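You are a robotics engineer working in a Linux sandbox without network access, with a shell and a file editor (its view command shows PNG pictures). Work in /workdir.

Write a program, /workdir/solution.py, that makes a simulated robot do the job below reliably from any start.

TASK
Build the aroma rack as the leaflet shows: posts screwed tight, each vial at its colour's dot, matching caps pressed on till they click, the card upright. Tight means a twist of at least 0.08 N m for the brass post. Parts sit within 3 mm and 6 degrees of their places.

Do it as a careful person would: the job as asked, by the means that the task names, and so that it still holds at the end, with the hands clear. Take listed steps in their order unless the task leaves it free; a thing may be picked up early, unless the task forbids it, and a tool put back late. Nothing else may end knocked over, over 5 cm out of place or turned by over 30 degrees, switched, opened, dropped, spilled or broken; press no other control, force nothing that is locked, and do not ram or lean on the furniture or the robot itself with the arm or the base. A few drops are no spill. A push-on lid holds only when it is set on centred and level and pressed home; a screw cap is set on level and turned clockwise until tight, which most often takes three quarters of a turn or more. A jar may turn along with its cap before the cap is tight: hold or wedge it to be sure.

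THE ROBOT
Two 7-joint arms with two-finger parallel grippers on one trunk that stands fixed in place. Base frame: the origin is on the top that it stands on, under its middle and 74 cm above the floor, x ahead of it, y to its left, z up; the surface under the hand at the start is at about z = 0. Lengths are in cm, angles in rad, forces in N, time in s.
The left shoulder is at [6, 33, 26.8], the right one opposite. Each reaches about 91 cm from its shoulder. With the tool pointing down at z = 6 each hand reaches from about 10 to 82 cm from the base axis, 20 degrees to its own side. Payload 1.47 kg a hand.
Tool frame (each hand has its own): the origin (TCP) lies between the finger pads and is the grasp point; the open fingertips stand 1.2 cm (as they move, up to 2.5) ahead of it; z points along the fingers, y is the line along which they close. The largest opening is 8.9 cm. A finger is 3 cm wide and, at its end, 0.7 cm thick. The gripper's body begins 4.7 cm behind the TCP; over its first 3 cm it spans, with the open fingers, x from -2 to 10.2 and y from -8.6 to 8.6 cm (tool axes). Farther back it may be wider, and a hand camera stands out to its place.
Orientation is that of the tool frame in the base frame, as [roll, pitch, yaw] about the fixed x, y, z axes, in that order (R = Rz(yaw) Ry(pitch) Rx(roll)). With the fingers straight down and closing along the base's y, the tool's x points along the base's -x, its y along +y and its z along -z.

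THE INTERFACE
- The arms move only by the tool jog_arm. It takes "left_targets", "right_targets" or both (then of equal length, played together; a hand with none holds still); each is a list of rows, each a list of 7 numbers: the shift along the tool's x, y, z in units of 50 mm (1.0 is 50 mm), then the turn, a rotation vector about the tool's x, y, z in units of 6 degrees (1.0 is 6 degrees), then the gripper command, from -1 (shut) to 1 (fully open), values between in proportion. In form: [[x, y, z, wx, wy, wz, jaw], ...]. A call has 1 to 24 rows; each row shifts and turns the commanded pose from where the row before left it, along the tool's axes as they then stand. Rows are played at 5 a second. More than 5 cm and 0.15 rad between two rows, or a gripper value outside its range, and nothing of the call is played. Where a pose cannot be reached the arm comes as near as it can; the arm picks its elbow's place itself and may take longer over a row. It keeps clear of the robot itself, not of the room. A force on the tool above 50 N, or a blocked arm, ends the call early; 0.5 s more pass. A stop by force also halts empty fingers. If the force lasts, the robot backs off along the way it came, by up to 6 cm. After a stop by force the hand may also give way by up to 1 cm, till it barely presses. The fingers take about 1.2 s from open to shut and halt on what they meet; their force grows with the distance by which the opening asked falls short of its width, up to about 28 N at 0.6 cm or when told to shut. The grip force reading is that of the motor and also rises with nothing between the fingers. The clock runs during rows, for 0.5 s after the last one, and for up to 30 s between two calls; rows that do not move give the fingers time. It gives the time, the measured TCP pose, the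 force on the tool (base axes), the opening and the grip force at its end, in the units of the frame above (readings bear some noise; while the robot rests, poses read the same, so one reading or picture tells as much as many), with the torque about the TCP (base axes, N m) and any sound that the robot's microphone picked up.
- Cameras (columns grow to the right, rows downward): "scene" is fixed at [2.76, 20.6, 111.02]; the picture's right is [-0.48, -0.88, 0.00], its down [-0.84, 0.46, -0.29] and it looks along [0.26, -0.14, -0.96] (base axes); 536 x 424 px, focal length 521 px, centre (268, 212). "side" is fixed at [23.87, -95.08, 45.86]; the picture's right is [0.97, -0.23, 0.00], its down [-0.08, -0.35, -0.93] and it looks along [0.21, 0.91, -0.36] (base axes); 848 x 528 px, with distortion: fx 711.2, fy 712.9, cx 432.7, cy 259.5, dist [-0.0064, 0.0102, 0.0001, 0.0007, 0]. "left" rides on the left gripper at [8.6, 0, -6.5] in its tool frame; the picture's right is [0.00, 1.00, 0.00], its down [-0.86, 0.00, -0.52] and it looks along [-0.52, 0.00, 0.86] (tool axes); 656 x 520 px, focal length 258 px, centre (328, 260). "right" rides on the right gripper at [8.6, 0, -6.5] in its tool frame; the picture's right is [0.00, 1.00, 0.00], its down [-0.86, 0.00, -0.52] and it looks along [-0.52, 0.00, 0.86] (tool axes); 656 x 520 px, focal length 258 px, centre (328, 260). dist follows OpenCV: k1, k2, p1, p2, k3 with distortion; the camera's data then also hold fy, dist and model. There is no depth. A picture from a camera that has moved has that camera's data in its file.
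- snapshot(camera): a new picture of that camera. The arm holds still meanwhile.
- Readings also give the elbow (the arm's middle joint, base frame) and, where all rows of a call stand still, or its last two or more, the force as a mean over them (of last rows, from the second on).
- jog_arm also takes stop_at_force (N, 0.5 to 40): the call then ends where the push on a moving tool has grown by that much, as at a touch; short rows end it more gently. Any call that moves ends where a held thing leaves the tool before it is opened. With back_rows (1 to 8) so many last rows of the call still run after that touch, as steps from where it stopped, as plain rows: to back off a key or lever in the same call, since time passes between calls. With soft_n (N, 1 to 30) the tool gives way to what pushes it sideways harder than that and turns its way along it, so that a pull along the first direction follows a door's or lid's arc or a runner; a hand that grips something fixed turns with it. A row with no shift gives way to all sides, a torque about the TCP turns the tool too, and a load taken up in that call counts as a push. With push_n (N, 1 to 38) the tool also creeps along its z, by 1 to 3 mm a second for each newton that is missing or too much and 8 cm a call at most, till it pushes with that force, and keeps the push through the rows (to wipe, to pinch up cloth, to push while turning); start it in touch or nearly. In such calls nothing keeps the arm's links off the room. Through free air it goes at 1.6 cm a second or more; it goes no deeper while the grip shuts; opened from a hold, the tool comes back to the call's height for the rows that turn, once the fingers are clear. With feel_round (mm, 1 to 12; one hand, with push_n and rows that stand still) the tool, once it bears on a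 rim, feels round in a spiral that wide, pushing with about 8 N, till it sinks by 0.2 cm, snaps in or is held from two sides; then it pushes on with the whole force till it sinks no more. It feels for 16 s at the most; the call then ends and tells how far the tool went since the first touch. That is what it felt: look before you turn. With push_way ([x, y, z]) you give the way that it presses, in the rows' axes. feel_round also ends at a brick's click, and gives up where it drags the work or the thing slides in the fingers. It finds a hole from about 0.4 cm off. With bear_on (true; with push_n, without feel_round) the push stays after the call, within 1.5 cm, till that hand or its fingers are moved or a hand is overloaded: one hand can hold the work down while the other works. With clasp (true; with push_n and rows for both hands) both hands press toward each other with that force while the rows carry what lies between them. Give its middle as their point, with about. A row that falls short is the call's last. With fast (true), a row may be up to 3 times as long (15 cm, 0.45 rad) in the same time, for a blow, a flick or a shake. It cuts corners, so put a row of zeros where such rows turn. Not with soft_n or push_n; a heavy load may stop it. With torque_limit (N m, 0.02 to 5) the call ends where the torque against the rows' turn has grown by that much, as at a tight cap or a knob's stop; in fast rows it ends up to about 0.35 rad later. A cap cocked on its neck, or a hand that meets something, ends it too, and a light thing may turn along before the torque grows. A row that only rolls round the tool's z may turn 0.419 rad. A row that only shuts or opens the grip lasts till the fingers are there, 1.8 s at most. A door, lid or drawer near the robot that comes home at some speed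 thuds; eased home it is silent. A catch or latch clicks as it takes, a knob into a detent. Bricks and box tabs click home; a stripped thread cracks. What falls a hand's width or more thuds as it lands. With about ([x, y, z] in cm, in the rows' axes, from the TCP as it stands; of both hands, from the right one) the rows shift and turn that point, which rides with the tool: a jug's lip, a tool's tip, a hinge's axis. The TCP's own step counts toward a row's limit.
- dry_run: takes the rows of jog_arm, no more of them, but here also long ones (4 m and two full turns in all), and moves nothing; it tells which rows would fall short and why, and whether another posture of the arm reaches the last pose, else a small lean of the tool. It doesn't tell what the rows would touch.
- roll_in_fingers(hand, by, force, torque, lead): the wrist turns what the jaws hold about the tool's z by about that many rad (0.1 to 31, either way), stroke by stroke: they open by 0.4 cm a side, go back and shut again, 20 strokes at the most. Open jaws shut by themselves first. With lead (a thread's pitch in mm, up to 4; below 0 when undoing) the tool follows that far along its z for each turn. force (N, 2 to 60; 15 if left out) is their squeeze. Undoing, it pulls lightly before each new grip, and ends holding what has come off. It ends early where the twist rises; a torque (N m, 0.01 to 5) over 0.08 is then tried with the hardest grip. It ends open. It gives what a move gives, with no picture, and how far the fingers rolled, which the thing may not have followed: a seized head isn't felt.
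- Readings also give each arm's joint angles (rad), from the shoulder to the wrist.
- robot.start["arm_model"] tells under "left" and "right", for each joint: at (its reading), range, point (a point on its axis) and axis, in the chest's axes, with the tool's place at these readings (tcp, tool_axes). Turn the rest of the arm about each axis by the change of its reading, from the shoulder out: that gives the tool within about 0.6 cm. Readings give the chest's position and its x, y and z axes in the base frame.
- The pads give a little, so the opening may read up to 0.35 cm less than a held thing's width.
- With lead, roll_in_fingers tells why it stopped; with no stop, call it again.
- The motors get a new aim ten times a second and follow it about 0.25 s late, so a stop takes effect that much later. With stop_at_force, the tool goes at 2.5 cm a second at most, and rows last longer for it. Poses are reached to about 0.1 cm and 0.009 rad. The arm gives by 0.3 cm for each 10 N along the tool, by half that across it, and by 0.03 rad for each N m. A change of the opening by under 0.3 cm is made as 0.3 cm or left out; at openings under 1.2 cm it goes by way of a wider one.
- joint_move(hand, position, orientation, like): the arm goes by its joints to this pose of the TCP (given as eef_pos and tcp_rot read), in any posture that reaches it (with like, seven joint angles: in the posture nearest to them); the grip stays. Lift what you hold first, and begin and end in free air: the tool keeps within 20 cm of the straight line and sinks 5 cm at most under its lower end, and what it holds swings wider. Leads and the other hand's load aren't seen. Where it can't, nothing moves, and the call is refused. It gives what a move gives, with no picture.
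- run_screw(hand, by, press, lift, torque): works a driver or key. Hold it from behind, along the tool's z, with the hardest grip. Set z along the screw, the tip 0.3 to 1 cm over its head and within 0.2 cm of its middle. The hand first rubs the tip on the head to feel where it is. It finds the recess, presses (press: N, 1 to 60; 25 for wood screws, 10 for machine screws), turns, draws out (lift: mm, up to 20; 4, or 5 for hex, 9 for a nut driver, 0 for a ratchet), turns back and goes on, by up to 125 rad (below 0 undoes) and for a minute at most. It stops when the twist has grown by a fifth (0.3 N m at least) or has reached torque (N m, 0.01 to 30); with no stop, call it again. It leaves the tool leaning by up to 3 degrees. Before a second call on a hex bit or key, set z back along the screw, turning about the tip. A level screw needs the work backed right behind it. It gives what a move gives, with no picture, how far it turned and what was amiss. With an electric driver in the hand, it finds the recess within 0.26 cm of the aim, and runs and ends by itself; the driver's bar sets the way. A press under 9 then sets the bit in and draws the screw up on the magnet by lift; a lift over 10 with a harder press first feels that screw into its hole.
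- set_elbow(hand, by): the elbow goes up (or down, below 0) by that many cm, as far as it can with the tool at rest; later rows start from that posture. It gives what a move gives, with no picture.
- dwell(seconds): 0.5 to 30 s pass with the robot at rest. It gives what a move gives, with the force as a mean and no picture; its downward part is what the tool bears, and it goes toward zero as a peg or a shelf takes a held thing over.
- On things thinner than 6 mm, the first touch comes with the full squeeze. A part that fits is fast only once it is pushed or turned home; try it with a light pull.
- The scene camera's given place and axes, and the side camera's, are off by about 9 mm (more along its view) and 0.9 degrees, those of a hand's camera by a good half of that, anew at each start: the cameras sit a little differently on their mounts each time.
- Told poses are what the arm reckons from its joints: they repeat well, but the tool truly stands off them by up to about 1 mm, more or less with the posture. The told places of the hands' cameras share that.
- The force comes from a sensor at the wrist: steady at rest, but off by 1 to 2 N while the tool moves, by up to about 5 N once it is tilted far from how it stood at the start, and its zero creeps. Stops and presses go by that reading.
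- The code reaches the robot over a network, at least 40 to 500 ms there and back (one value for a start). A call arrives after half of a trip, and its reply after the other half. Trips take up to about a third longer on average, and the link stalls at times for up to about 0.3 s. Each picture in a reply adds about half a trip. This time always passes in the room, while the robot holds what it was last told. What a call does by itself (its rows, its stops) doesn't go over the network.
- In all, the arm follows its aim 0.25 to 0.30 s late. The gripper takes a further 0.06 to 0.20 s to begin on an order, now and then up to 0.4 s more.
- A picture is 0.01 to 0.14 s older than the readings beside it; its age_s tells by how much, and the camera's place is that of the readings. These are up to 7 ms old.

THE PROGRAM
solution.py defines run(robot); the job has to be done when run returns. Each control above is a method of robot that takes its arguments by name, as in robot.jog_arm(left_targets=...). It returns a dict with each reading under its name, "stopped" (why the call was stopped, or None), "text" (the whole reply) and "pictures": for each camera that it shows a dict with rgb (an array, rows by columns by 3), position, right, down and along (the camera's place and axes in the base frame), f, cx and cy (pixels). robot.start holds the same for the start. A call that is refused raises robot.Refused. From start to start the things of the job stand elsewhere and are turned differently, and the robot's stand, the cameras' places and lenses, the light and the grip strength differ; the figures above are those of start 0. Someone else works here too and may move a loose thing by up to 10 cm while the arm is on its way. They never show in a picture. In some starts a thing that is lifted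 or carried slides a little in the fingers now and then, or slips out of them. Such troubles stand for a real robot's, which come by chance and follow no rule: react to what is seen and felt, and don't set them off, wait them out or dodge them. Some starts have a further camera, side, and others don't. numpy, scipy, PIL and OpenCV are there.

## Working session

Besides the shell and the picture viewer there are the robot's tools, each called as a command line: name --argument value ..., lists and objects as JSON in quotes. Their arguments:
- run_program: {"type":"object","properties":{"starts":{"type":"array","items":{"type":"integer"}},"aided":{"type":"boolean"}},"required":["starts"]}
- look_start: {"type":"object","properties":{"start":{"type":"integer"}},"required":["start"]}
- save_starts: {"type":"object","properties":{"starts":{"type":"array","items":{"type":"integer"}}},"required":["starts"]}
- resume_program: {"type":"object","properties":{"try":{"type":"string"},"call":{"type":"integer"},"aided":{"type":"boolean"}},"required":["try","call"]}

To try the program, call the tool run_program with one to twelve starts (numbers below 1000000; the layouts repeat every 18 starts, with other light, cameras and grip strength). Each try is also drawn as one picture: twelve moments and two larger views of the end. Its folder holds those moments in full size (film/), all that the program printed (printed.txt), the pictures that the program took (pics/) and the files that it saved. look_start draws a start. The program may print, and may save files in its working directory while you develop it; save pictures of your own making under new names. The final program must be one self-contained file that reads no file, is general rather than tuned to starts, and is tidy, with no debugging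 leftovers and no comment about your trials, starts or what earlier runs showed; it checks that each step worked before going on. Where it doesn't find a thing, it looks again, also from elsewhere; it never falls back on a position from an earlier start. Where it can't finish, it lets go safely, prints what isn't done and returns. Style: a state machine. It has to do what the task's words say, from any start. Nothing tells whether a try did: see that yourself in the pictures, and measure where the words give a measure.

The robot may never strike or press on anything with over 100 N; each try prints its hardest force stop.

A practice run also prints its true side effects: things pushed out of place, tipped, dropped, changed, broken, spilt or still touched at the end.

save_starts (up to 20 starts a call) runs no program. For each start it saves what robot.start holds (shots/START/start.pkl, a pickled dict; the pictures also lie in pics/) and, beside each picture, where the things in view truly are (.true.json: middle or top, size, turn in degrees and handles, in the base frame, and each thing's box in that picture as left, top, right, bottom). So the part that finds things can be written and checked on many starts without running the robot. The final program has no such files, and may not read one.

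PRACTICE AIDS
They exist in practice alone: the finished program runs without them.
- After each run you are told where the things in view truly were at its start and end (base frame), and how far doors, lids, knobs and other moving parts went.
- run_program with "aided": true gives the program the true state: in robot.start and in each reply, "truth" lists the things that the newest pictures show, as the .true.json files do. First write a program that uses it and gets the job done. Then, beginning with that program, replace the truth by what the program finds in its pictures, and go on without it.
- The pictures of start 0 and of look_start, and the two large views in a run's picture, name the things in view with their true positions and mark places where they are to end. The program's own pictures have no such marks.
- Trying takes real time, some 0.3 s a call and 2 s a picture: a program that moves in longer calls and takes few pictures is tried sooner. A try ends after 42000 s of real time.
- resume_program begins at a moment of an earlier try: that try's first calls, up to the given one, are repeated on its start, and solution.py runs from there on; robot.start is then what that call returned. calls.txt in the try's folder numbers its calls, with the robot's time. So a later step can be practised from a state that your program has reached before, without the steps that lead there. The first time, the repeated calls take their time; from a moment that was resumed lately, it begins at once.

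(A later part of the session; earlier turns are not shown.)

```bash
cd /workdir; cat src/a_head.py src/b_arm.py src/c_world.py
```

```text
"""Builds the aroma rack: base, posts, rail, vials, caps and card, in the leaflet's order.

Lengths are in cm, angles in rad, forces in N.  A pose is a 4 x 4 matrix in the base frame.
"""
import itertools
import math
from collections import Counter, namedtuple

import cv2
import numpy as np
from scipy.optimize import linear_sum_assignment
from scipy.spatial.transform import Rotation

HANDS = ("left", "right")
OTHER = {"left": "right", "right": "left"}
EX, EY, EZ = np.eye(3)
DEG = math.pi / 180


# ---------------------------------------------------------------------------------------------
# Geometry
# ---------------------------------------------------------------------------------------------

def turn(vector):
    return Rotation.from_rotvec(vector).as_matrix()


def turn_vector(matrix):
    return Rotation.from_matrix(matrix).as_rotvec()


def pose(position=(0, 0, 0), rotation=None):
    result = np.eye(4)
    result[:3, 3] = position
    if rotation is not None:
        result[:3, :3] = rotation
    return result


def flat_pose(x, y, z, yaw=0.0):
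    return pose((x, y, z), turn(EZ * yaw))


def inverse(frame):
    return pose(-frame[:3, :3].T @ frame[:3, 3], frame[:3, :3].T)


def apply(frame, points):
    return np.asarray(points, float) @ frame[:3, :3].T + frame[:3, 3]


def shifted(frame, shift):
    result = np.array(frame)
    result[..., :3, 3] += shift
    return result


def twist(step):
    """The pose of a small step given as shift and rotation vector."""
    return pose(step[:3], turn(step[3:]))


def unit(vector):
    vector = np.asarray(vector, float)
    return vector / np.maximum(np.linalg.norm(vector, axis=-1, keepdims=True), 1e-9)


def length(vector):
    return float(np.linalg.norm(vector))


def wrap(angle):
    return (angle + math.pi) % (2 * math.pi) - math.pi


def heading(vector):
    return math.atan2(vector[1], vector[0])


def level(angle):
    return np.array([math.cos(angle), math.sin(angle), 0.0])


def angle_between(a, b):
    return math.acos(np.clip(unit(a) @ unit(b), -1, 1))


def align(a, b):
    """The shortest rotation that takes direction a to direction b."""
    axis = np.cross(a, b)
    if length(axis) < 1e-9:
        axis = np.cross(a, EX if abs(unit(a)[0]) < 0.9 else EY)
    return turn(unit(axis) * angle_between(a, b))


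def axis_pose(position, axis):
    return pose(position, align(EZ, axis))


def tilt(frame):
    return angle_between(frame[:3, 2], EZ)


def is_lying(frame):
    return abs(frame[2, 2]) < 0.7


def tool_down(yaw, pitch=0.0, roll=0.0):
    """Fingers down, camera toward yaw; pitch > 0 lowers the camera, roll leans over a finger."""
    return turn(EZ * yaw) @ np.diag([1.0, -1.0, -1.0]) @ turn(-EY * pitch) @ turn(EX * roll)


def gap(a, b):
    """Distance and angle between two poses."""
    return length(a[:3, 3] - b[:3, 3]), length(turn_vector(a[:3, :3].T @ b[:3, :3]))


def between(a, b, share):
    step = turn_vector(a[:3, :3].T @ b[:3, :3]) * share
    return pose(a[:3, 3] + (b[:3, 3] - a[:3, 3]) * share, a[:3, :3] @ turn(step))


# ---------------------------------------------------------------------------------------------
# The robot's body: kinematics and covering spheres
# ---------------------------------------------------------------------------------------------

OPEN = 8.9
# Spheres of the right arm's links with all joints at zero, from its foot: link, x, y, z, radius.
# The left arm is its mirror image.
LINK_SPHERES = np.array([
    (1, 0, 0.5, 20, 4.9), (1, 0, 1.0, 26.8, 5.4), (2, 0, 5.0, 26.8, 5.2),
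    (2, 0, 9.3, 26.3, 5.2), (2, 0, 9.3, 32.5, 4.8), (2, 0, 9.0, 38.5, 5.0), (2, 0, 4.5, 38.5, 4.9),
    (2, 0, 0, 39, 4.9), (2, 0, 0, 45, 4.7), (3, 1.5, -0.5, 50.5, 4.8), (3, 5.25, 0, 56.1, 5.0),
    (4, 5.25, -4.5, 56.1, 4.8), (4, 5.25, -9, 56.1, 4.8), (4, 1.5, -9, 61, 4.5),
    (4, -2.5, -8.5, 66, 4.6), (4, -2.5, -4.5, 66.5, 4.5), (4, -2.5, 0, 67, 4.6),
    (4, -2.5, 0, 72.5, 4.3), (5, -2.5, -0.5, 77.5, 4.4), (5, -2.5, -5, 81.5, 3.6),
    (5, -2.5, -8.5, 85.5, 3.4), (5, -2.5, -8.5, 90.3, 4.2), (6, -2.5, -4, 90.3, 4.2),
    (6, -2.5, 0.5, 90.3, 4.3), (6, -6.5, 0, 89.5, 4.2), (6, -10.1, 0, 88.5, 4.4),
    (6, -10.1, 0, 94, 4.2), (6, -10.1, 0, 97.5, 4.2)], float)
FOOT_RADIUS, COLUMN_RADIUS = 6.4, 4.9


def reach_of_tips(opening):
    """How far the fingertips stand ahead of the TCP: they swing on 5.5 cm links."""
    return math.sqrt(5.5 ** 2 - (opening / 2 - 0.89) ** 2) - 3.01


def hand_spheres(opening):
    """Spheres (x, y, z, radius) that cover gripper and camera in the tool frame."""
    tip, pad = reach_of_tips(opening), opening / 2
    finger = [(x, pad + 0.32, tip - back, 0.33) for x in np.linspace(-1.2, 1.2, 5)
              for back in (0.33, 0.8, 1.3)]
    finger += [(x, pad + y, tip - 0.05, 0.05) for x in (-1.45, 1.45) for y in (0.05, 0.6)]
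    finger += [(x, pad + 1.1, tip - 1.65, 0.15) for x in (-1.4, -0.5, 0.5, 1.4)]
    finger += [(x, pad + 0.62, tip - back, 0.65) for x in (-0.95, 0, 0.95) for back in (2.1, 3, 3.9)]
    finger += [(0, pad + 1.3, tip - 5.2, 1.4), (0, pad + 2.9, tip - 6.3, 1.2),
               (0, pad + 3.9, tip - 7.2, 1.1)]
    spheres = finger + [(x, -y, z, r) for x, y, z, r in finger]
    spheres += [(x, y, -6.1, 1.5) for x in (-1.2, 1.2) for y in (-3.7, -1.25, 1.25, 3.7)]
    spheres += [(0, y, z, 3.7) for y in (-1.7, 1.7) for z in (-9.5, -13)]
    spheres += [(8.8, y, -6.9, 1.9) for y in (-0.6, 0.6)] + [(6.6, 0, -8.4, 1.0), (4.6, 0, -9.8, 1.0)]
    return np.array(spheres)


class Arm:
    """Kinematics of one arm; every method takes a batch of postures or poses."""

    def __init__(self, model, chest):
        self.zero = np.array(model["at"], float)
        self.low, self.high = np.array(model["range"], float).T
        self.point = np.array(model["point"], float) + chest
        self.axis = unit(model["axis"])
        axes = Rotation.from_matrix(np.array(model["tool_axes"], float).T).as_matrix()
        self.tcp = pose(np.array(model["tcp"], float) + chest, axes)
        self.cross = np.array([np.cross(axis, -np.eye(3)) for axis in self.axis])
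        links = self.links(np.zeros((1, 7)))[0]
        self.point = np.array([apply(f, p) for f, p in zip(links, self.point)])
        self.axis = np.array([f[:3, :3] @ a for f, a in zip(links, self.axis)])
        self.cross = np.array([np.cross(axis, -np.eye(3)) for axis in self.axis])
        self.tcp, self.zero = links[7] @ self.tcp, np.zeros(7)
        self.foot = self.point[0] * (1, 1, 0)
        self.sense = float(np.sign(self.axis[0, 2]))
        self.wrist_sense = float(np.sign(self.axis[6] @ self.tcp[:3, 2]))
        self.link_of = LINK_SPHERES[:, 0].astype(int)
        self.centres = LINK_SPHERES[:, 1:4] * (1, self.sense, 1) + self.foot

    def links(self, postures):
        """How each link has moved from the zero posture, the fixed foot first."""
        angles = (np.asarray(postures, float) - self.zero)[..., None, None]
        turns = np.eye(3) + np.sin(angles) * self.cross + (1 - np.cos(angles)) * (self.cross @ self.cross)
        steps = np.zeros(turns.shape[:2] + (4, 4))
        steps[..., :3, :3], steps[..., 3, 3] = turns, 1
        steps[..., :3, 3] = self.point - (turns @ self.point[:, :, None])[..., 0]
        frames = [np.broadcast_to(np.eye(4), steps[:, 0].shape)]
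        for joint in range(7):
            frames.append(frames[-1] @ steps[:, joint])
        return np.stack(frames, 1)

    def tool(self, postures):
        return self.links(postures)[:, 7] @ self.tcp

    def spheres(self, postures):
        """The links' spheres (x, y, z, radius) in the base frame."""
        frames = self.links(postures)[:, self.link_of]
        centres = (frames[..., :3, :3] @ self.centres[:, :, None])[..., 0] + frames[..., :3, 3]
        radii = np.broadcast_to(LINK_SPHERES[:, 4:], centres.shape[:2] + (1,))
        return np.concatenate([centres, radii], -1)

    def guess(self, targets):
        """Elbow-up postures that point the arm at the targets with the wrist rolled to suit."""
        wrists = targets[:, :3, 3] - 22 * targets[:, :3, 2] - self.foot
        bearing = np.arctan2(wrists[:, 1], wrists[:, 0])
        postures = np.tile([0, -0.2, 0, 2.2, 0, 1.1, 0], (len(targets), 1))
        postures[:, 0] = bearing * self.sense
        upright = self.tool(postures)
        step = np.swapaxes(upright[:, :3, :3], 1, 2) @ targets[:, :3, :3]
        roll = np.arctan2(step[:, 1, 0] - step[:, 0, 1], step[:, 0, 0] + step[:, 1, 1])
        postures[:, 6] = roll * self.wrist_sense
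        return np.clip(postures, self.low + 0.1, self.high - 0.1)

    def solve(self, targets, seeds, rounds=30, margin=0.06, settle=0.0):
        """Damped least squares from the seeds; gives the postures and which of them arrived."""
        postures = np.array(np.broadcast_to(seeds, (len(targets), 7)), float)
        low, high = self.low + margin, self.high - margin
        for count in range(rounds + 1):
            frames = self.links(postures)
            tools = frames[:, 7] @ self.tcp
            spin = Rotation.from_matrix(targets[:, :3, :3] @ np.swapaxes(tools[:, :3, :3], 1, 2))
            error = np.hstack([(targets[:, :3, 3] - tools[:, :3, 3]) / 30, spin.as_rotvec()])
            size = np.linalg.norm(error, axis=1)
            if count == rounds or (size.max() < 2e-4 and not settle):
                return postures, size < 3e-3
            axes = (frames[:, :7, :3, :3] @ self.axis[:, :, None])[..., 0]
            points = (frames[:, :7, :3, :3] @ self.point[:, :, None])[..., 0] + frames[:, :7, :3, 3]
            levers = np.cross(axes, tools[:, None, :3, 3] - points) / 30
            jacobian = np.concatenate([levers, axes], -1)
            push = (jacobian @ error[:, :, None])[..., 0]
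            jacobian *= ~(((postures <= low) & (push < 0)) | ((postures >= high) & (push > 0)))[..., None]
            normal = np.swapaxes(jacobian, 1, 2) @ jacobian
            normal += (1e-4 + 0.05 * size ** 2)[:, None, None] * np.eye(6)
            drift = np.zeros_like(postures)
            if count < rounds - 5:
                drift[:, 2] = -settle * postures[:, 2]
            error -= (drift[:, None] @ jacobian)[:, 0]
            step = drift + (jacobian @ np.linalg.solve(normal, error[:, :, None]))[..., 0]
            step /= np.maximum(1, np.abs(step).max(1, keepdims=True) / 0.5)
            postures = np.clip(postures + step, low, high)


# ---------------------------------------------------------------------------------------------
# The kit, the work board and the room
# ---------------------------------------------------------------------------------------------
# A part's frame has its origin in the middle of its foot and z up; x runs along the base (toward
# the card slot), the rail and the card.

BOARD = np.array([32.0, 80.0, 0.9])
BOARD_TOP = BOARD[2]
BOARD_CUPS = [(-2.5, 25), (-5.5, 32), (4.5, 25), (-12.5, 32), (1.5, 32)]
BOARD_RINGS = [(-10.4, 25), (-10.4, -25)]
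BOARD_CARD_STAND = (9.5, -28)
CUP_RADIUS, CUP_HEIGHT, RING_RADIUS, RING_HEIGHT = 1.72, 2.2, 1.33, 1.0
CARD_STAND = np.array([1.5, 6.0, 1.2])

BASE = np.array([38.0, 7.8, 2.2])
RAIL = np.array([28.0, 4.0, 0.9])
CARD = np.array([7.0, 0.3, 9.0])
HOLES = 4.4 * np.arange(-2, 3)
HOLE_RADIUS, PIN_HOLE_RADIUS, PIN_HOLE_X = 1.275, 0.42, 12.6
ROW_X, ROW_Y, DOT_Y, DOT_Z = -4.0, 0.3, -2.81, 2.265
DOT_RADIUS, DOT_RIM_RADIUS, POCKET_DEPTH = 0.65, 0.87, 1.0
STUD_RADIUS, STUD_HEIGHT = 0.3, 1.0
SLOT_X, HOLDER, SLOT = 14.38, np.array([7.96, 1.18, 1.18]), np.array([7.3, 0.34])
POST_RADIUS, POST_SHOULDER, PIN_RADIUS, PIN_TOP, POST_LENGTH = 0.79, 4.2, 0.385, 5.2, 5.6
VIAL_RADIUS, BAND, STOPPER_RADIUS, STOPPER, VIAL_LENGTH = 1.21, (6.28, 8.48), 0.96, (8.65, 9.6), 9.7
CAP_RADIUS, CAP_RIM, CAP_HEIGHT, CAP_SEAT = 1.33, 1.74, 1.85, 8.58
HEIGHTS = {"base": BASE[2], "rail": RAIL[2], "card": CARD[2], "post": POST_LENGTH, "vial": VIAL_LENGTH,
           "cap": CAP_HEIGHT}
COLOURS = ("red", "yellow", "green", "purple", "black")


class Solid:
    """A box, or a cylinder about its z, given by its middle's pose and its half sizes."""

    def __init__(self, frame, half, is_round=False):
        self.frame, self.half, self.is_round = frame, np.array(half, float), is_round
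        self.extent = np.abs(frame[:3, :3]) @ self.half

    def moved(self, frame):
        return Solid(frame @ self.frame, self.half, self.is_round)

    def distance(self, points):
        local = (points - self.frame[:3, 3]) @ self.frame[:3, :3]
        if self.is_round:
            beyond = np.stack([np.hypot(local[..., 0], local[..., 1]), np.abs(local[..., 2])], -1)
            beyond -= self.half[1:]
        else:
            beyond = np.abs(local) - self.half
        return np.linalg.norm(np.maximum(beyond, 0), axis=-1) + np.minimum(beyond.max(-1), 0)

    def hides(self, points, eye, slack=0.04):
        """Which of the points lie behind the solid as seen from the eye."""
        start = (points - self.frame[:3, 3]) @ self.frame[:3, :3]
        way = (eye - self.frame[:3, 3]) @ self.frame[:3, :3] - start + 1e-9
        half = self.half - slack
        a, b = (-half - start) / way, (half - start) / way
        enter, leave = np.minimum(a, b), np.maximum(a, b)
        if self.is_round:
            square = (way[:, :2] ** 2).sum(1)
            nearest = -(start * way)[:, :2].sum(1) / square
            chord = (half[0] ** 2 - (start[:, :2] ** 2).sum(1)) / square + nearest ** 2
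            chord = np.sign(chord) * np.sqrt(np.abs(chord))
            enter[:, 0], leave[:, 0] = nearest - chord, nearest + chord
        return np.maximum(enter.max(1), 0) < np.minimum(leave.min(1), 1)


def box(size, x=0.0, y=0.0, z=0.0):
    return Solid(pose((x, y, z + size[2] / 2)), np.array(size) / 2)


def cylinder(radius, height, x=0.0, y=0.0, z=0.0):
    return Solid(pose((x, y, z + height / 2)), (radius, radius, height / 2), True)


def clearance(solids, spheres, limit=6.0):
    """The least gap between the solids and each set of spheres, at most the limit."""
    points, radii = spheres[..., :3].reshape(-1, 3), spheres[..., 3].ravel()
    gaps = np.full(len(points), limit)
    pad = radii + limit
    low, high = points.min(0) - pad.max(), points.max(0) + pad.max()
    for solid in solids:
        middle = solid.frame[:3, 3]
        if (middle + solid.extent < low).any() or (middle - solid.extent > high).any():
            continue
        near = np.flatnonzero(points[:, 2] - pad < middle[2] + solid.extent[2])
        for axis in (1, 0):
            near = near[np.abs(points[near, axis] - middle[axis]) < pad[near] + solid.extent[axis]]
        gaps[near] = np.minimum(gaps[near], solid.distance(points[near]) - radii[near])
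    return gaps.reshape(spheres.shape[:-1]).min(-1)


def place_spheres(frames, spheres):
    """The spheres as they stand in each of the frames."""
    centres = np.swapaxes(frames[..., :3, :3] @ spheres[:, :3].T, -1, -2) + frames[..., None, :3, 3]
    return np.concatenate([centres, np.broadcast_to(spheres[:, 3:], centres.shape[:-1] + (1,))], -1)


def sphere_grid(xs, ys, zs, radius):
    return np.array([point + (radius,) for point in itertools.product(xs, ys, zs)], float)


SHAPES = {
    "base": [box(BASE), box(HOLDER, SLOT_X, ROW_Y, BASE[2])] + [
        cylinder(STUD_RADIUS, STUD_HEIGHT, ROW_X + x, ROW_Y, BASE[2]) for x in (-PIN_HOLE_X, PIN_HOLE_X)],
    "rail": [box(RAIL)],
    "card": [box(CARD)],
    "post": [cylinder(POST_RADIUS, POST_SHOULDER), cylinder(PIN_RADIUS, POST_LENGTH)],
    "vial": [cylinder(VIAL_RADIUS, BAND[1]), cylinder(STOPPER_RADIUS, STOPPER[1])],
    "cap": [cylinder(CAP_RADIUS, CAP_RIM)]}
COVERS = {
    "base": sphere_grid(np.linspace(-18.5, 18.5, 32), (-3.4, 0, 3.4), (0.6, 1.6), 0.6),
    "rail": sphere_grid(np.linspace(-13.6, 13.6, 30), (-1.55, 1.55), (0.45,), 0.45),
    "card": sphere_grid(np.linspace(-3.3, 3.3, 7), (0,), np.linspace(0.2, 8.8, 6), 0.2),
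    "post": sphere_grid((0,), (0,), np.linspace(0.8, 4.8, 6), POST_RADIUS),
    "vial": sphere_grid((0,), (0,), np.linspace(1.2, 8.5, 8), VIAL_RADIUS),
    "cap": np.array([tuple(0.45 * level(a))[:2] + (0.92, 0.92) for a in np.arange(6) * 60 * DEG])}
MAST = [cylinder(5.2, 5.5), cylinder(4.2, 10), box((20, 6.4, 3.8), -2.5, 0, 9.4),
        Solid(axis_pose((-8.4, 0, 40), (-13.8, 0, 56)), (2.5, 2.5, 30), True),
        box((24, 22, 40), -12, 0, 68)]


class Part:
    """One part of the kit; pose is None while its place is unknown."""

    def __init__(self, kind, colour=None, number=None):
        self.kind, self.colour, self.pose = kind, colour, None
        self.name = " ".join(str(word) for word in (colour, kind, number) if word)
        self.last = self.seat = None
        self.done = self.doubted = False

    def solids(self):
        return [] if self.pose is None else [solid.moved(self.pose) for solid in SHAPES[self.kind]]


class World:
    """What is known about the places of the parts, the board and the room around it."""

    def __init__(self):
        self.board, self.least_y, self.frame = None, -13.0, list(MAST)
        self.base, self.rail, self.card = Part("base"), Part("rail"), Part("card")
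        self.posts = [Part("post", number=number) for number in (1, 2)]
        self.vials = [Part("vial", colour) for colour in COLOURS]
        self.caps = [Part("cap", colour) for colour in COLOURS]
        self.parts = [self.base, *self.posts, self.rail, *self.vials, *self.caps, self.card]
        self.dots = None

    def set_base(self, frame):
        """Places the base and every part that is seated on it."""
        self.base.pose = frame
        for part in self.parts:
            if part.seat is not None:
                part.pose = None if frame is None else frame @ part.seat

    def place(self, part, frame):
        if part is self.base:
            self.set_base(frame)
        part.pose, part.doubted = frame, False

    def free_seats(self, part):
        """Where the part may go, as poses on the base."""
        if part.kind == "post":
            seats = [flat_pose(ROW_X + x, ROW_Y, BASE[2]) for x in (-PIN_HOLE_X, PIN_HOLE_X)]
            return [seat for seat in seats if not any(np.array_equal(post.seat, seat) for post in self.posts)]
        if part.kind == "rail":
            return [flat_pose(ROW_X, ROW_Y, BASE[2] + POST_SHOULDER)]
        if part.kind == "card":
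            return [flat_pose(SLOT_X, ROW_Y, BASE[2])]
        height = BASE[2] - POCKET_DEPTH + (CAP_SEAT if part.kind == "cap" else 0)
        return [flat_pose(ROW_X + HOLES[self.dots.index(part.colour)], ROW_Y, height)]

    def on_board(self, points, inset=0.0):
        local = apply(inverse(self.board), points)
        return (np.abs(local[..., :2]) < BOARD[:2] / 2 - inset).all(-1)

    def floor(self, points):
        """The height of what bears a thing at these places: the board or the table."""
        return np.where(self.on_board(points), BOARD_TOP, 0.0)

    def ground(self):
        table = [box((400, 400, 20), z=-20)]
        return table + ([box((44, 100, 12), 32, -3)] if self.board is None else [box(BOARD).moved(self.board)])

    def holders(self):
        if self.board is None:
            return []
        solids = [cylinder(CUP_RADIUS, CUP_HEIGHT, x, y, BOARD_TOP) for x, y in BOARD_CUPS]
        solids += [cylinder(RING_RADIUS, RING_HEIGHT, x, y, BOARD_TOP) for x, y in BOARD_RINGS]
        solids.append(box(CARD_STAND, *BOARD_CARD_STAND, BOARD_TOP))
        return [solid.moved(self.board) for solid in solids]

    def room(self):
        """Walls, sill and leaflet around the board, or around all its likely places while unseen."""
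        slope = turn(EY * math.atan2(14.6, 26.5))
        leaflet = Solid(pose(np.array([24.7, -38.5, 13.25]) + slope @ (4, 0, 0), slope), (4.2, 22, 15.6))
        solids = [box((200, 20, 200), 0, 72), box((20, 300, 200), 49), box((12, 150, 6), 39, -49, 30),
                  leaflet, box((16, 44, 12), 32, -38.5)]
        boards = [flat_pose(29, y, 0) for y in (self.least_y, 9)] if self.board is None else [self.board]
        return [solid.moved(board) for board in boards for solid in solids]

    def things(self, without=()):
        return self.holders() + [s for part in self.parts if part not in without for s in part.solids()]
```

```bash
cd /workdir; cat src/d_plan.py src/e_body.py
```

```text
# ---------------------------------------------------------------------------------------------
# Planning
# ---------------------------------------------------------------------------------------------

PARKED = np.array([1.6, 0.2, -1.7, 0.7, 0.0, 1.7, 0.0])
SINGULAR = 0.15
POSTURE_STYLES = ((0, 0, 0), (0.9, -0.8, 0), (-0.9, 0.8, 0), (0, 0, 1.3), (0, 0, -1.3))


class Trouble(Exception):
    """A step did not go as planned; the state machine decides what to do about it."""


class NoWay(Trouble):
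    """An arm cannot get where it should; it has not moved against anything."""


class Lost(Trouble):
    """A part is not where it was thought to be."""

    def __init__(self, part, why):
        super().__init__(f"the {part.name} {why}")
        self.part = part


class Hopeless(Trouble):
    """Trying again would not help."""


class Planner:
    """Finds postures and ways that keep an arm, its hand and its load clear of everything."""

    def __init__(self, start, world):
        chest = np.array(start["chest position"], float)
        self.arms = {hand: Arm(start["arm_model"][hand], chest) for hand in HANDS}
        self.world, self.flanges = world, []
        for arm in self.arms.values():
            x, y, _ = arm.foot
            self.flanges.append(cylinder(FOOT_RADIUS + 0.1, 1.4, x, y))
            world.frame += [cylinder(COLUMN_RADIUS, 20, x, y), box((6, 6.4, 5), x - 6.8, y, 1.2)]
        self.random = np.random.default_rng(0)
        posture, arm = np.array([start["left_joint angles"]], float), self.arms["left"]
        spheres = np.vstack([arm.spheres(posture)[0], place_spheres(arm.tool(posture)[0], hand_spheres(OPEN))])
        world.least_y = max(world.least_y, (spheres[:, 1] + spheres[:, 3]).max() - 58.9)

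    def hand_gaps(self, tools, opening, without=()):
        """The hand's gaps to the ground and to everything else that stands still."""
        spheres = place_spheres(tools, hand_spheres(opening))
        others = np.minimum(clearance(self.world.things(without) + self.flanges, spheres, 2.0),
                            clearance(self.world.frame + self.world.room(), spheres, 3.0) - 0.7)
        return clearance(self.world.ground(), spheres, 2.0), others

    def arm_gap(self, hand, postures, opening, other=PARKED):
        """What is left of the margins between the arm and the robot, the room and the things."""
        arm, other_arm = self.arms[hand], self.arms[OTHER[hand]]
        links = arm.spheres(postures)
        gripper = hand_spheres(opening)
        gripper = np.vstack([gripper[gripper[:, 3] > 0.6], (0, 0, 1, 1.8)])
        far = np.concatenate([links[:, arm.link_of >= 5], place_spheres(arm.tool(postures), gripper)], 1)
        moving = np.concatenate([links[:, (arm.link_of > 1) & (arm.link_of < 5)], far], 1)
        opposite = np.vstack([other_arm.spheres(other[None])[0],
                              apply(other_arm.tool(other[None])[0], [(3, 0, -5)]).ravel().tolist() + [10]])

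        def least(a, b):
            apart = np.linalg.norm(a[:, :, None, :3] - b[:, None, :, :3], axis=-1)
            return (apart - a[:, :, None, 3] - b[:, None, :, 3]).min((1, 2))

        return np.min([
            clearance(self.world.room(), moving) - 1.5,
            clearance(self.world.ground() + self.world.things(), links[:, arm.link_of >= 3]) - 1.5,
            clearance(self.world.frame, far) - 1.0, clearance(MAST, moving) - 1.5,
            least(far, links[:, arm.link_of <= 2]) - 1.0, least(moving, opposite[None]) - 1.5], 0)

    def postures(self, hand, ways, opening):
        """Follows each way (a row of tool poses) with the arm: the first posture and its cost."""
        arm = self.arms[hand]
        best, costs = np.zeros((len(ways), 7)), np.full(len(ways), np.inf)
        for style in POSTURE_STYLES:
            todo = np.flatnonzero(costs > 1.0)
            if not len(todo):
                break
            seeds = arm.guess(ways[todo, 0])
            seeds[:, [0, 2, 4]] += style
            first, good = arm.solve(ways[todo, 0], seeds, 24, 0.14, 0.0 if any(style) else 0.3)
            chain = [first]
            for step in range(1, ways.shape[1]):
                posture, arrived = arm.solve(ways[todo, step], chain[-1], 8, 0.03)
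                good &= arrived & (np.abs(posture - chain[-1]).max(1) < 0.6)
                chain.append(posture)
            if not good.any():
                continue
            todo, chain = todo[good], np.stack(chain, 1)[good]
            free = self.arm_gap(hand, chain.reshape(-1, 7), opening).reshape(len(todo), -1).min(1)
            slack = np.minimum(chain - arm.low, arm.high - chain).min(1)
            cost = (3 * np.maximum(0, 0.25 - slack).sum(1) + 2 * np.maximum(0, 0.6 - slack[:, 6])
                    + 0.3 * np.abs(chain[:, 0, 2]) + 0.15 * np.abs(chain[:, 0, 4])
                    + 2 * np.maximum(0, 0.25 - np.abs(chain[:, :, 5]).min(1)) + 0.3 * np.maximum(0, 3 - free))
            cost[free < 0] = np.inf
            better = cost < costs[todo]
            best[todo[better]], costs[todo[better]] = chain[better, 0], cost[better]
        return best, costs

    def travel_gap(self, hand, postures, opening, load, other):
        """What is left of the wider margins that hold while the arm travels."""
        spheres, without = hand_spheres(opening), ()
        if load is not None:
            part, in_hand = load
            spheres, without = np.vstack([spheres, place_spheres(in_hand, COVERS[part.kind])]), (part,)
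        spheres = place_spheres(self.arms[hand].tool(postures), spheres)
        solids = self.world.ground() + self.world.things(without) + self.world.frame + self.world.room()
        return np.minimum(clearance(solids, spheres, 3.0) - 2.5,
                          self.arm_gap(hand, postures, opening, other) - 1.5)

    def is_free(self, hand, a, b, *state):
        """Whether a straight joint move keeps the margins, or loses no more of them than its ends."""
        shares = np.linspace(0, 1, 3 + int(np.abs(b - a).max() / 0.04))
        line = a + shares[:, None] * (b - a)
        rough = self.travel_gap(hand, np.vstack([a, b, line[3::6]]), *state)
        needed = max(min(*rough[:2], 0) - 0.3, -2.4)
        return rough.min() > needed and self.travel_gap(hand, line, *state).min() > needed

    def route(self, hand, start, goal, *state):
        """Postures to pass on straight joint moves from start to goal."""
        arm, nodes, checked = self.arms[hand], [start, goal], {}

        def is_free(leg):
            if leg not in checked:
                checked[leg] = self.is_free(hand, nodes[leg[0]], nodes[leg[1]], *state)
            return checked[leg]

        def span(a, b):
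            return np.abs((nodes[a] - nodes[b]) * (1, 1, 1, 1, 0.7, 0.7, 0.4)).max() + 0.5

        if is_free((0, 1)):
            return self.split(hand, nodes)
        ends = np.array(nodes)
        least = min(self.travel_gap(hand, ends, *state).min(), 0)
        for attempt in range(6):
            if attempt == 0:
                tools = np.array([shifted(tool, shift) for tool in arm.tool(ends) for shift in (
                    6 * EZ, 14 * EZ, 12 * EZ + 10 * EX, 10 * unit(tool[:3, 3] - arm.foot) + 5 * EZ)])
                extra = arm.solve(tools, np.repeat(ends, 4, 0), 10, 0.15)[0]
            else:
                extra = start + self.random.random((16, 1)) * (goal - start)
                extra += self.random.normal(0, 0.1 + 0.15 * attempt, extra.shape)
                extra[::2, 2] = 0.5 - extra[::2, 0]
                extra = np.clip(extra, arm.low + 0.2, arm.high - 0.2)
            good = self.travel_gap(hand, extra, *state) > max(least, -2.0 if attempt == 0 else -0.6) - 0.05
            nodes += list(extra[good & (np.abs(extra[:, [1, 5]]).min(1) > SINGULAR)])
            vias = [via for count in (1, 2) for via in itertools.permutations(range(2, len(nodes)), count)]
            for chain in sorted([(0, *via, 1) for via in vias], key=lambda c: sum(map(span, c, c[1:]))):
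                legs = sorted(zip(chain, chain[1:]), key=min)
                if all(checked.get(leg, True) for leg in legs) and all(map(is_free, legs)):
                    return self.split(hand, [nodes[index] for index in chain])
        raise NoWay(f"the {hand} arm has no free way")

    def split(self, hand, postures):
        """Halves each leg until the tool keeps close to a straight line on it."""
        result = []
        for a, b in zip(postures, postures[1:]):
            shares = np.linspace(0, 1, 13)[:, None]
            places = self.arms[hand].tool(a + shares * (b - a))[:, :3, 3]
            off_line = np.linalg.norm(places - places[0] - shares * (places[-1] - places[0]), axis=1).max()
            sinking = min(places[0, 2], places[-1, 2]) - places[:, 2].min()
            middles = a + shares[[6, 5, 7, 4, 8]] * (b - a)
            middle = middles[np.argmax(np.minimum(np.abs(middles[:, 1]), SINGULAR))]
            result += self.split(hand, [a, middle, b]) if off_line > 16 or sinking > 3.5 else [b]
        return result


# ---------------------------------------------------------------------------------------------
# Moving
# ---------------------------------------------------------------------------------------------

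ROW_SHIFT, ROW_TURN, ROW_TIME, CALL_ROWS = 5.0, 6 * DEG, 0.2, 24


class Body:
    """The robot's controls in terms of poses, with its readings and what each hand holds."""

    def __init__(self, robot, planner):
        self.robot, self.planner = robot, planner
        self.reading, self.heard = robot.start, []
        self.aim = {hand: self.tool(hand) for hand in HANDS}
        self.jaw = {hand: OPEN for hand in HANDS}
        self.load = {hand: None for hand in HANDS}
        self.retreat = {hand: None for hand in HANDS}

    def tool(self, hand):
        rotation = Rotation.from_euler("xyz", self.reading[hand + "_tcp_rot"]).as_matrix()
        return pose(self.reading[hand + "_eef_pos"], rotation)

    def posture(self, hand):
        return np.array(self.reading[hand + "_joint angles"], float)

    def opening(self, hand):
        return self.reading[hand + "_gripper_width"]

    def force(self, hand):
        return np.array(self.reading.get(hand + "_mean force", self.reading[hand + "_contact_force"]), float)

    def call(self, control, **arguments):
        try:
            self.reading = getattr(self.robot, control)(**arguments)
        except self.robot.Refused as refusal:
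            raise NoWay(f"{control} was refused: {refusal}") from None
        self.heard += [line for line in self.reading["text"].splitlines() if line.startswith("heard")]
        return self.reading

    def rest(self, seconds=0.5):
        self.call("dwell", seconds=seconds)

    def take_aim(self, hand):
        """Takes the measured pose for the commanded one; right for a hand that nothing pushes."""
        self.aim[hand] = self.tool(hand)

    def row(self, hand, start, end):
        step = inverse(start) @ end
        jaw = float(np.clip(2 * self.jaw[hand] / OPEN - 1, -1, 1))
        return [*(step[:3, 3] / ROW_SHIFT).tolist(), *(turn_vector(step[:3, :3]) / ROW_TURN).tolist(), jaw]

    def still_rows(self, hand, count):
        return [self.row(hand, np.eye(4), np.eye(4))] * count

    def move(self, hand, *targets, speed=12.0, settle=1, **options):
        """Straight lines through the targets; tells whether they were all played."""
        poses = [self.aim[hand]]
        for target in targets:
            start = poses[-1]
            distance, angle = gap(start, target)
            count = max(1, math.ceil(distance / (speed * ROW_TIME)), math.ceil(angle / min(0.14, speed / 60)))
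            poses += [between(start, target, (step + 1) / count) for step in range(count)]
        rows = [self.row(hand, a, b) for a, b in zip(poses, poses[1:])] + self.still_rows(hand, settle)
        for first in range(0, len(rows), CALL_ROWS):
            reply = self.call("jog_arm", **{hand + "_targets": rows[first:first + CALL_ROWS]}, **options)
            if reply["stopped"] or "out of reach" in reply["text"]:
                self.take_aim(hand)
                return False
        self.aim[hand] = poses[-1]
        return True

    def go(self, hand, *targets, **options):
        """A move through free air, which has to arrive."""
        if not self.move(hand, *targets, **options):
            raise Trouble(f"the {hand} hand was stopped: {self.reading['stopped'] or 'out of reach'}")
        distance, angle = gap(self.tool(hand), self.aim[hand])
        if distance > 0.25 or angle > 0.02:
            self.take_aim(hand)

    def settle_on(self, hand, target, point=(0, 0, 0), within=0.035):
        """Corrects the tool until a point that rides with it is where the target pose puts it."""
        for _ in range(3):
            error = apply(target, point) - apply(self.tool(hand), point)
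            if length(error) < within:
                break
            self.move(hand, shifted(self.aim[hand], error))

    def can_move(self, hand, *targets):
        """Asks the robot whether it would reach these poses, one after the other."""
        poses = [self.aim[hand], *targets]
        rows = [self.row(hand, a, b) for a, b in zip(poses, poses[1:])]
        return "fall short" not in self.robot.dry_run(**{hand + "_targets": rows})["text"]

    def set_jaw(self, hand, opening):
        self.jaw[hand] = opening
        self.call("jog_arm", **{hand + "_targets": self.still_rows(hand, 2)})
        return self.opening(hand)

    def back_off(self, hand):
        """Rises straight up to where the hand began its way down among the things."""
        top, self.retreat[hand] = self.retreat[hand], None
        if top is not None:
            self.go(hand, shifted(self.aim[hand], max(0.0, top[2, 3] - self.aim[hand][2, 3]) * EZ), speed=8)

    def travel(self, hand, goal, target=None):
        """Brings the arm into the goal posture by joint moves, each checked from where it starts."""
        planner, route = self.planner, []
        self.back_off(hand)
        state = max(self.opening(hand), 1.0), self.load[hand], self.posture(OTHER[hand])
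        for _ in range(12):
            if not route or not planner.is_free(hand, self.posture(hand), route[0], *state):
                route = planner.route(hand, self.posture(hand), goal, *state)
            posture = route.pop(0)
            tool = planner.arms[hand].tool(posture[None])[0] if route or target is None else target
            angles = Rotation.from_matrix(tool[:3, :3]).as_euler("xyz")
            reply = self.call("joint_move", hand=hand, position=tool[:3, 3].tolist(),
                              orientation=angles.tolist(), like=posture.tolist())
            self.aim[hand] = tool
            if reply["stopped"] or gap(self.tool(hand), tool)[0] > 0.5:
                self.take_aim(hand)
                raise Trouble(f"the {hand} arm was stopped: {reply['stopped']}")
            if not route:
                return
        raise NoWay(f"the {hand} arm does not get into its posture")

    def is_parked(self, hand):
        return self.tool(hand)[2, 3] > 55

    def park(self, hand):
        if not self.is_parked(hand):
            self.travel(hand, PARKED)

    def reach(self, hand, target, posture):
        """Parks the other arm and brings the tool to the target in the given posture."""
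        self.park(OTHER[hand])
        self.travel(hand, posture, target)
```

```bash
cd /workdir; cat src/f_see.py
```

```text
# ---------------------------------------------------------------------------------------------
# Pictures, and fitting the parts' outlines to their edges
# ---------------------------------------------------------------------------------------------

CHANNEL_WEIGHTS = np.array([1.0, 1.5, 1.5], np.float32)
CLEAR_EDGE = 2.0
# Each colour's hue in degrees, and the chroma from which it stands out from wood and board.
HUES = {"red": (23, 9), "yellow": (93, 24), "green": (150, 3), "purple": (-50, 6)}
# How far, in cm, one round after the other of a fit looks for edges.
CLOSE = (0.15, 0.1, 0.06, 0.05, 0.05)
NEAR = (0.4, 0.3, 0.2) + CLOSE
WIDE = (1.2, 1.0, 0.8, 0.6, 0.5) + NEAR


def finger_solids(opening):
    """What the gripper hides of its own camera's picture, in the tool frame."""
    tip, pad = reach_of_tips(opening), opening / 2
    solids = [box((8.0, 30, 6), z=-10.5)]
    for side in (-1, 1):
        solids += [box((3.3, 0.95, 2.0), 0, side * (pad + 0.35), tip - 1.85),
                   box((3.5, 1.6, 4.0), 0, side * (pad + 0.65), tip - 5.3),
                   box((4.2, 6.5, 5.0), 0, side * (pad + 2.6), tip - 8.9)]
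    return solids


class View:
    """A hand camera's picture; mounts holds what is known of how each camera sits off its place."""

    def __init__(self, picture, told, hand, tool, opening, mounts):
        self.told, self.hand, self.tool, self.mounts = told, hand, tool, mounts
        self.focus = float(picture["f"])
        self.centre = np.array([picture["cx"], picture["cy"]], float) - 0.5
        self.rgb = cv2.GaussianBlur(np.asarray(picture["rgb"])[:, :, :3].astype(np.float32) / 255, (0, 0), 0.7)
        self.lab = cv2.cvtColor(self.rgb, cv2.COLOR_RGB2Lab) * CHANNEL_WEIGHTS
        self.size = np.array(self.rgb.shape[1::-1])
        self.fingers = [solid.moved(tool) for solid in finger_solids(opening)]
        pixels = np.mgrid[:self.size[0]:8, :self.size[1]:8].T
        rays = np.dstack([(pixels - self.centre) / self.focus, np.ones(pixels.shape[:2])])
        clear = self.shows(apply(self.frame, 40 * rays.reshape(-1, 3)), border=-1).reshape(pixels.shape[:2])
        self.clear = cv2.erode(clear.astype(np.float32), None)

    @property
    def frame(self):
        return self.told @ self.mounts[self.hand]

    def likeness(self, colour):
        """How much each pixel looks like the colour, from 0 to 1."""
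        light, a, b = cv2.split(self.lab / CHANNEL_WEIGHTS)
        if colour == "brass":
            warmth = np.log((self.rgb[..., 0] + self.rgb[..., 1] + 0.06) / (2 * self.rgb[..., 2] + 0.06))
            usual = np.median(warmth[::8, ::8][(self.clear > 0) & (b[::8, ::8] > np.percentile(b[::8, ::8], 30))])
            terms = [(warmth - usual - 0.12) / 0.3, (b - 1.3 * np.abs(a)) / 5]
        elif colour == "black":
            terms = [(7 - b) / 4, (b + 14) / 4, (8 - np.abs(a)) / 4, (62 - light) / 15]
        else:
            hue, least = HUES[colour]
            cos, sin = math.cos(hue * DEG), math.sin(hue * DEG)
            terms = [(a * cos + b * sin - 1.5 * np.abs(b * cos - a * sin) - least) / 10]
        return np.clip(np.min(terms, 0), 0, 1)

    def project(self, points):
        local = apply(inverse(self.frame), points)
        return self.centre + self.focus * local[..., :2] / np.maximum(local[..., 2:], 0.1)

    def shows(self, points, solids=(), border=4):
        pixels, eye = self.project(points), self.frame[:3, 3]
        shown = ((pixels > border) & (pixels < self.size - 1 - border)).all(-1)
        for solid in (*solids, *self.fingers):
            if shown.any():
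                shown[shown] = ~solid.hides(points[shown], eye)
        return shown

    @staticmethod
    def read(image, pixels):
        """The image's values at a two-dimensional array of pixels."""
        return cv2.remap(image, pixels.astype(np.float32), None, cv2.INTER_LINEAR, borderMode=cv2.BORDER_REPLICATE)

    def edges(self, points, tangents, reach):
        """Looks across each stretch of outline: its normal, and the offset and strength of the edge."""
        pixels = self.project(points)
        along = unit(self.project(points + 0.01 * tangents) - pixels)
        across = along[:, ::-1] * (1, -1)
        steps = np.arange(-math.ceil(reach) - 2, math.ceil(reach) + 2.1, 0.5)
        line = pixels[:, None] + steps[:, None] * across[:, None]
        profile = sum(self.read(self.lab, line + shift * along[:, None]) for shift in (-1.2, 0, 1.2)) / 3
        slope = np.linalg.norm(profile[:, 4:] - profile[:, :-4], axis=-1) / 2
        before, middle, after = slope[:, :-2], slope[:, 1:-1], slope[:, 2:]
        offsets = steps[3:-3] + 0.25 * (after - before) / np.maximum(2 * middle - before - after, 1e-6)
        strength = middle ** 2 / (middle ** 2 + CLEAR_EDGE ** 2) * np.sqrt(middle / (slope.max(1)[:, None] + 1e-6))
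        strength *= (middle >= before) & (middle > after)
        best = np.argmax(strength * np.exp(-(steps[3:-3] / reach) ** 2), 1)
        rows = np.arange(len(points))
        return across, np.clip(offsets[rows, best], -reach - 1, reach + 1), strength[rows, best]


class Outline:
    """The edges of a shape, as points with tangents; those of round sides depend on the eye."""

    def __init__(self, solids, spacing):
        self.solids, self.spacing = solids, spacing
        self.points, self.tangents, self.sides = np.zeros((0, 3)), np.zeros((0, 3)), []

    def add(self, points, tangents):
        self.points = np.vstack([self.points, points])
        self.tangents = np.vstack([self.tangents, np.broadcast_to(tangents, np.shape(points))])
        return self

    def spread(self, start, end):
        count = max(1, round(length(end - start) / self.spacing))
        return start + (np.arange(count)[:, None] + 0.5) / count * (end - start)

    def line(self, start, end):
        start, end = np.array(start, float), np.array(end, float)
        return self.add(self.spread(start, end), unit(end - start))

    def rectangle(self, size, x, y, z):
        corners = np.array([(-1, -1, 0), (1, -1, 0), (1, 1, 0), (-1, 1, 0)]) * (size[0] / 2, size[1] / 2, 0)
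        for start, end in zip(corners, np.roll(corners, 1, 0)):
            self.line(start + (x, y, z), end + (x, y, z))
        return self

    def uprights(self, size):
        for x, y in itertools.product((-size[0] / 2, size[0] / 2), (-size[1] / 2, size[1] / 2)):
            self.line((x, y, 0), (x, y, size[2]))
        return self.rectangle(size, 0, 0, 0)

    def circles(self, radius, xs, y, z):
        count = max(10, round(2 * math.pi * radius / min(self.spacing, 0.45)))
        outward = np.array([level(angle) for angle in np.arange(count) * 2 * math.pi / count])
        for x in xs:
            self.add(radius * outward + (x, y, z), np.cross(EZ, outward))
        return self

    def drum(self, radius, low, high, ends=(0, 1)):
        self.sides.append((radius, self.spread(low * EZ, high * EZ)))
        for end in ends:
            self.circles(radius, [0], 0, (low, high)[end])
        return self

    def joined(self, other, shift):
        """This outline together with another, which is shifted."""
        both = Outline(self.solids + [solid.moved(pose(shift)) for solid in other.solids], self.spacing)
        return both.add(self.points, self.tangents).add(other.points + shift, other.tangents)

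    def seen(self, frame, view, hiders=()):
        """The points and tangents, in the base frame, that the view shows of the shape."""
        points, tangents = [self.points], [self.tangents]
        eye = apply(inverse(frame), view.frame[:3, 3])
        for radius, axis in self.sides:
            if length(eye[:2]) > 1.5 * radius:
                for side in (-1, 1):
                    points.append(axis + radius * level(heading(eye) + side * math.acos(radius / length(eye[:2]))))
                    tangents.append(np.tile(EZ, (len(axis), 1)))
        points, tangents = apply(frame, np.vstack(points)), np.vstack(tangents) @ frame[:3, :3].T
        shown = view.shows(points, [*hiders, *(solid.moved(frame) for solid in self.solids)])
        return points[shown], tangents[shown]


def board_outline():
    outline = Outline([], 1.0).rectangle(BOARD, 0, 0, BOARD_TOP)
    for x, y in BOARD_RINGS:
        outline.circles(RING_RADIUS, [x], y, BOARD_TOP + RING_HEIGHT)
    return outline


OUTLINES = {
    "board": board_outline(),
    "base": Outline(SHAPES["base"], 0.8).rectangle(BASE, 0, 0, BASE[2])
    .circles(HOLE_RADIUS, ROW_X + HOLES, ROW_Y, BASE[2]).circles(DOT_RIM_RADIUS, ROW_X + HOLES, DOT_Y, DOT_Z)
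    .circles(DOT_RADIUS, ROW_X + HOLES, DOT_Y, DOT_Z).rectangle(HOLDER, SLOT_X, ROW_Y, BASE[2] + HOLDER[2]),
    "rail": Outline(SHAPES["rail"], 0.6).rectangle(RAIL, 0, 0, RAIL[2]).circles(HOLE_RADIUS, HOLES, 0, RAIL[2])
    .circles(PIN_HOLE_RADIUS, (-PIN_HOLE_X, PIN_HOLE_X), 0, RAIL[2]),
    "card": Outline(SHAPES["card"], 0.3).rectangle(CARD, 0, 0, CARD[2]).uprights(CARD),
    "post": Outline(SHAPES["post"], 0.2).drum(POST_RADIUS, 0, POST_SHOULDER)
    .drum(PIN_RADIUS, POST_SHOULDER, PIN_TOP, []).circles(0.2, [0], 0, POST_LENGTH),
    "vial": Outline(SHAPES["vial"], 0.2).drum(VIAL_RADIUS, *BAND).drum(STOPPER_RADIUS, *STOPPER),
    "cap": Outline(SHAPES["cap"], 0.2).drum(CAP_RADIUS, 0, CAP_RIM)}
OUTLINES["rack"] = OUTLINES["base"].joined(OUTLINES["rail"], (ROW_X, ROW_Y, BASE[2] + POST_SHOULDER))


def fit(outline, frame, views, doubt, reaches=NEAR, pivot=None, hiders=(), calibrate=None):
    """Moves an outline onto the edges in the views; gives its pose.

    doubt says how far the pose may be off along and about the axes of the pivot.  With calibrate,
    the doubt of the cameras' mounts, these are corrected as well.
    """
    pivot = pose(frame[:3, 3]) if pivot is None else pivot
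    mounts = views[0].mounts
    hands = sorted({view.hand for view in views}) if calibrate is not None else []
    prior = np.concatenate([doubt] + [calibrate] * len(hands)) ** -2.0
    total = np.concatenate([np.zeros(6)] + [[*mounts[h][:3, 3], *turn_vector(mounts[h][:3, :3])] for h in hands])
    in_pivot = inverse(pivot) @ frame
    for distance in reaches:
        normal, pull = np.diag(prior), -prior * total
        for view in views:
            points, tangents = outline.seen(frame, view, hiders)
            if len(points) < 4:
                continue
            camera = view.frame
            local = apply(inverse(camera), points)
            reach = float(np.clip(distance * view.focus / local[:, 2].mean(), 1.5, 20))
            across, offsets, strength = view.edges(points, tangents, reach)
            slope = np.column_stack([across, -(across * local[:, :2]).sum(1) / local[:, 2]])
            slope *= view.focus / local[:, 2:]
            turned = slope @ camera[:3, :3].T @ pivot[:3, :3]
            rows = np.zeros((len(points), len(prior)))
            rows[:, :6] = np.hstack([turned, np.cross(apply(inverse(pivot), points) - total[:3], turned)])
            if hands:
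                first = 6 + 6 * hands.index(view.hand)
                rows[:, first:first + 6] = -np.hstack([slope, np.cross(local, slope)])
            weights = strength / (1 + (2 * offsets / reach) ** 2) / (0.6 * reach) ** 2
            normal += rows.T @ (weights[:, None] * rows)
            pull += rows.T @ (weights * offsets)
        total = total + np.linalg.solve(normal, pull)
        frame = pivot @ twist(total[:6]) @ in_pivot
        for index, hand in enumerate(hands, 1):
            mounts[hand] = twist(total[6 * index:6 * index + 6])
    return frame


def support(outline, frame, views, hiders=()):
    """How well edges bear out the outline, from 0 to 1, and in how many whole views' worth."""
    found, count = 0.0, 0
    for view in views:
        points, tangents = outline.seen(frame, view, hiders)
        if len(points) >= 4:
            _, offsets, strength = view.edges(points, tangents, 2.0)
            found += (strength * np.exp(-offsets ** 2 / 2)).sum()
            count += len(points)
    return found / max(count, 1), count / len(outline.points)
```

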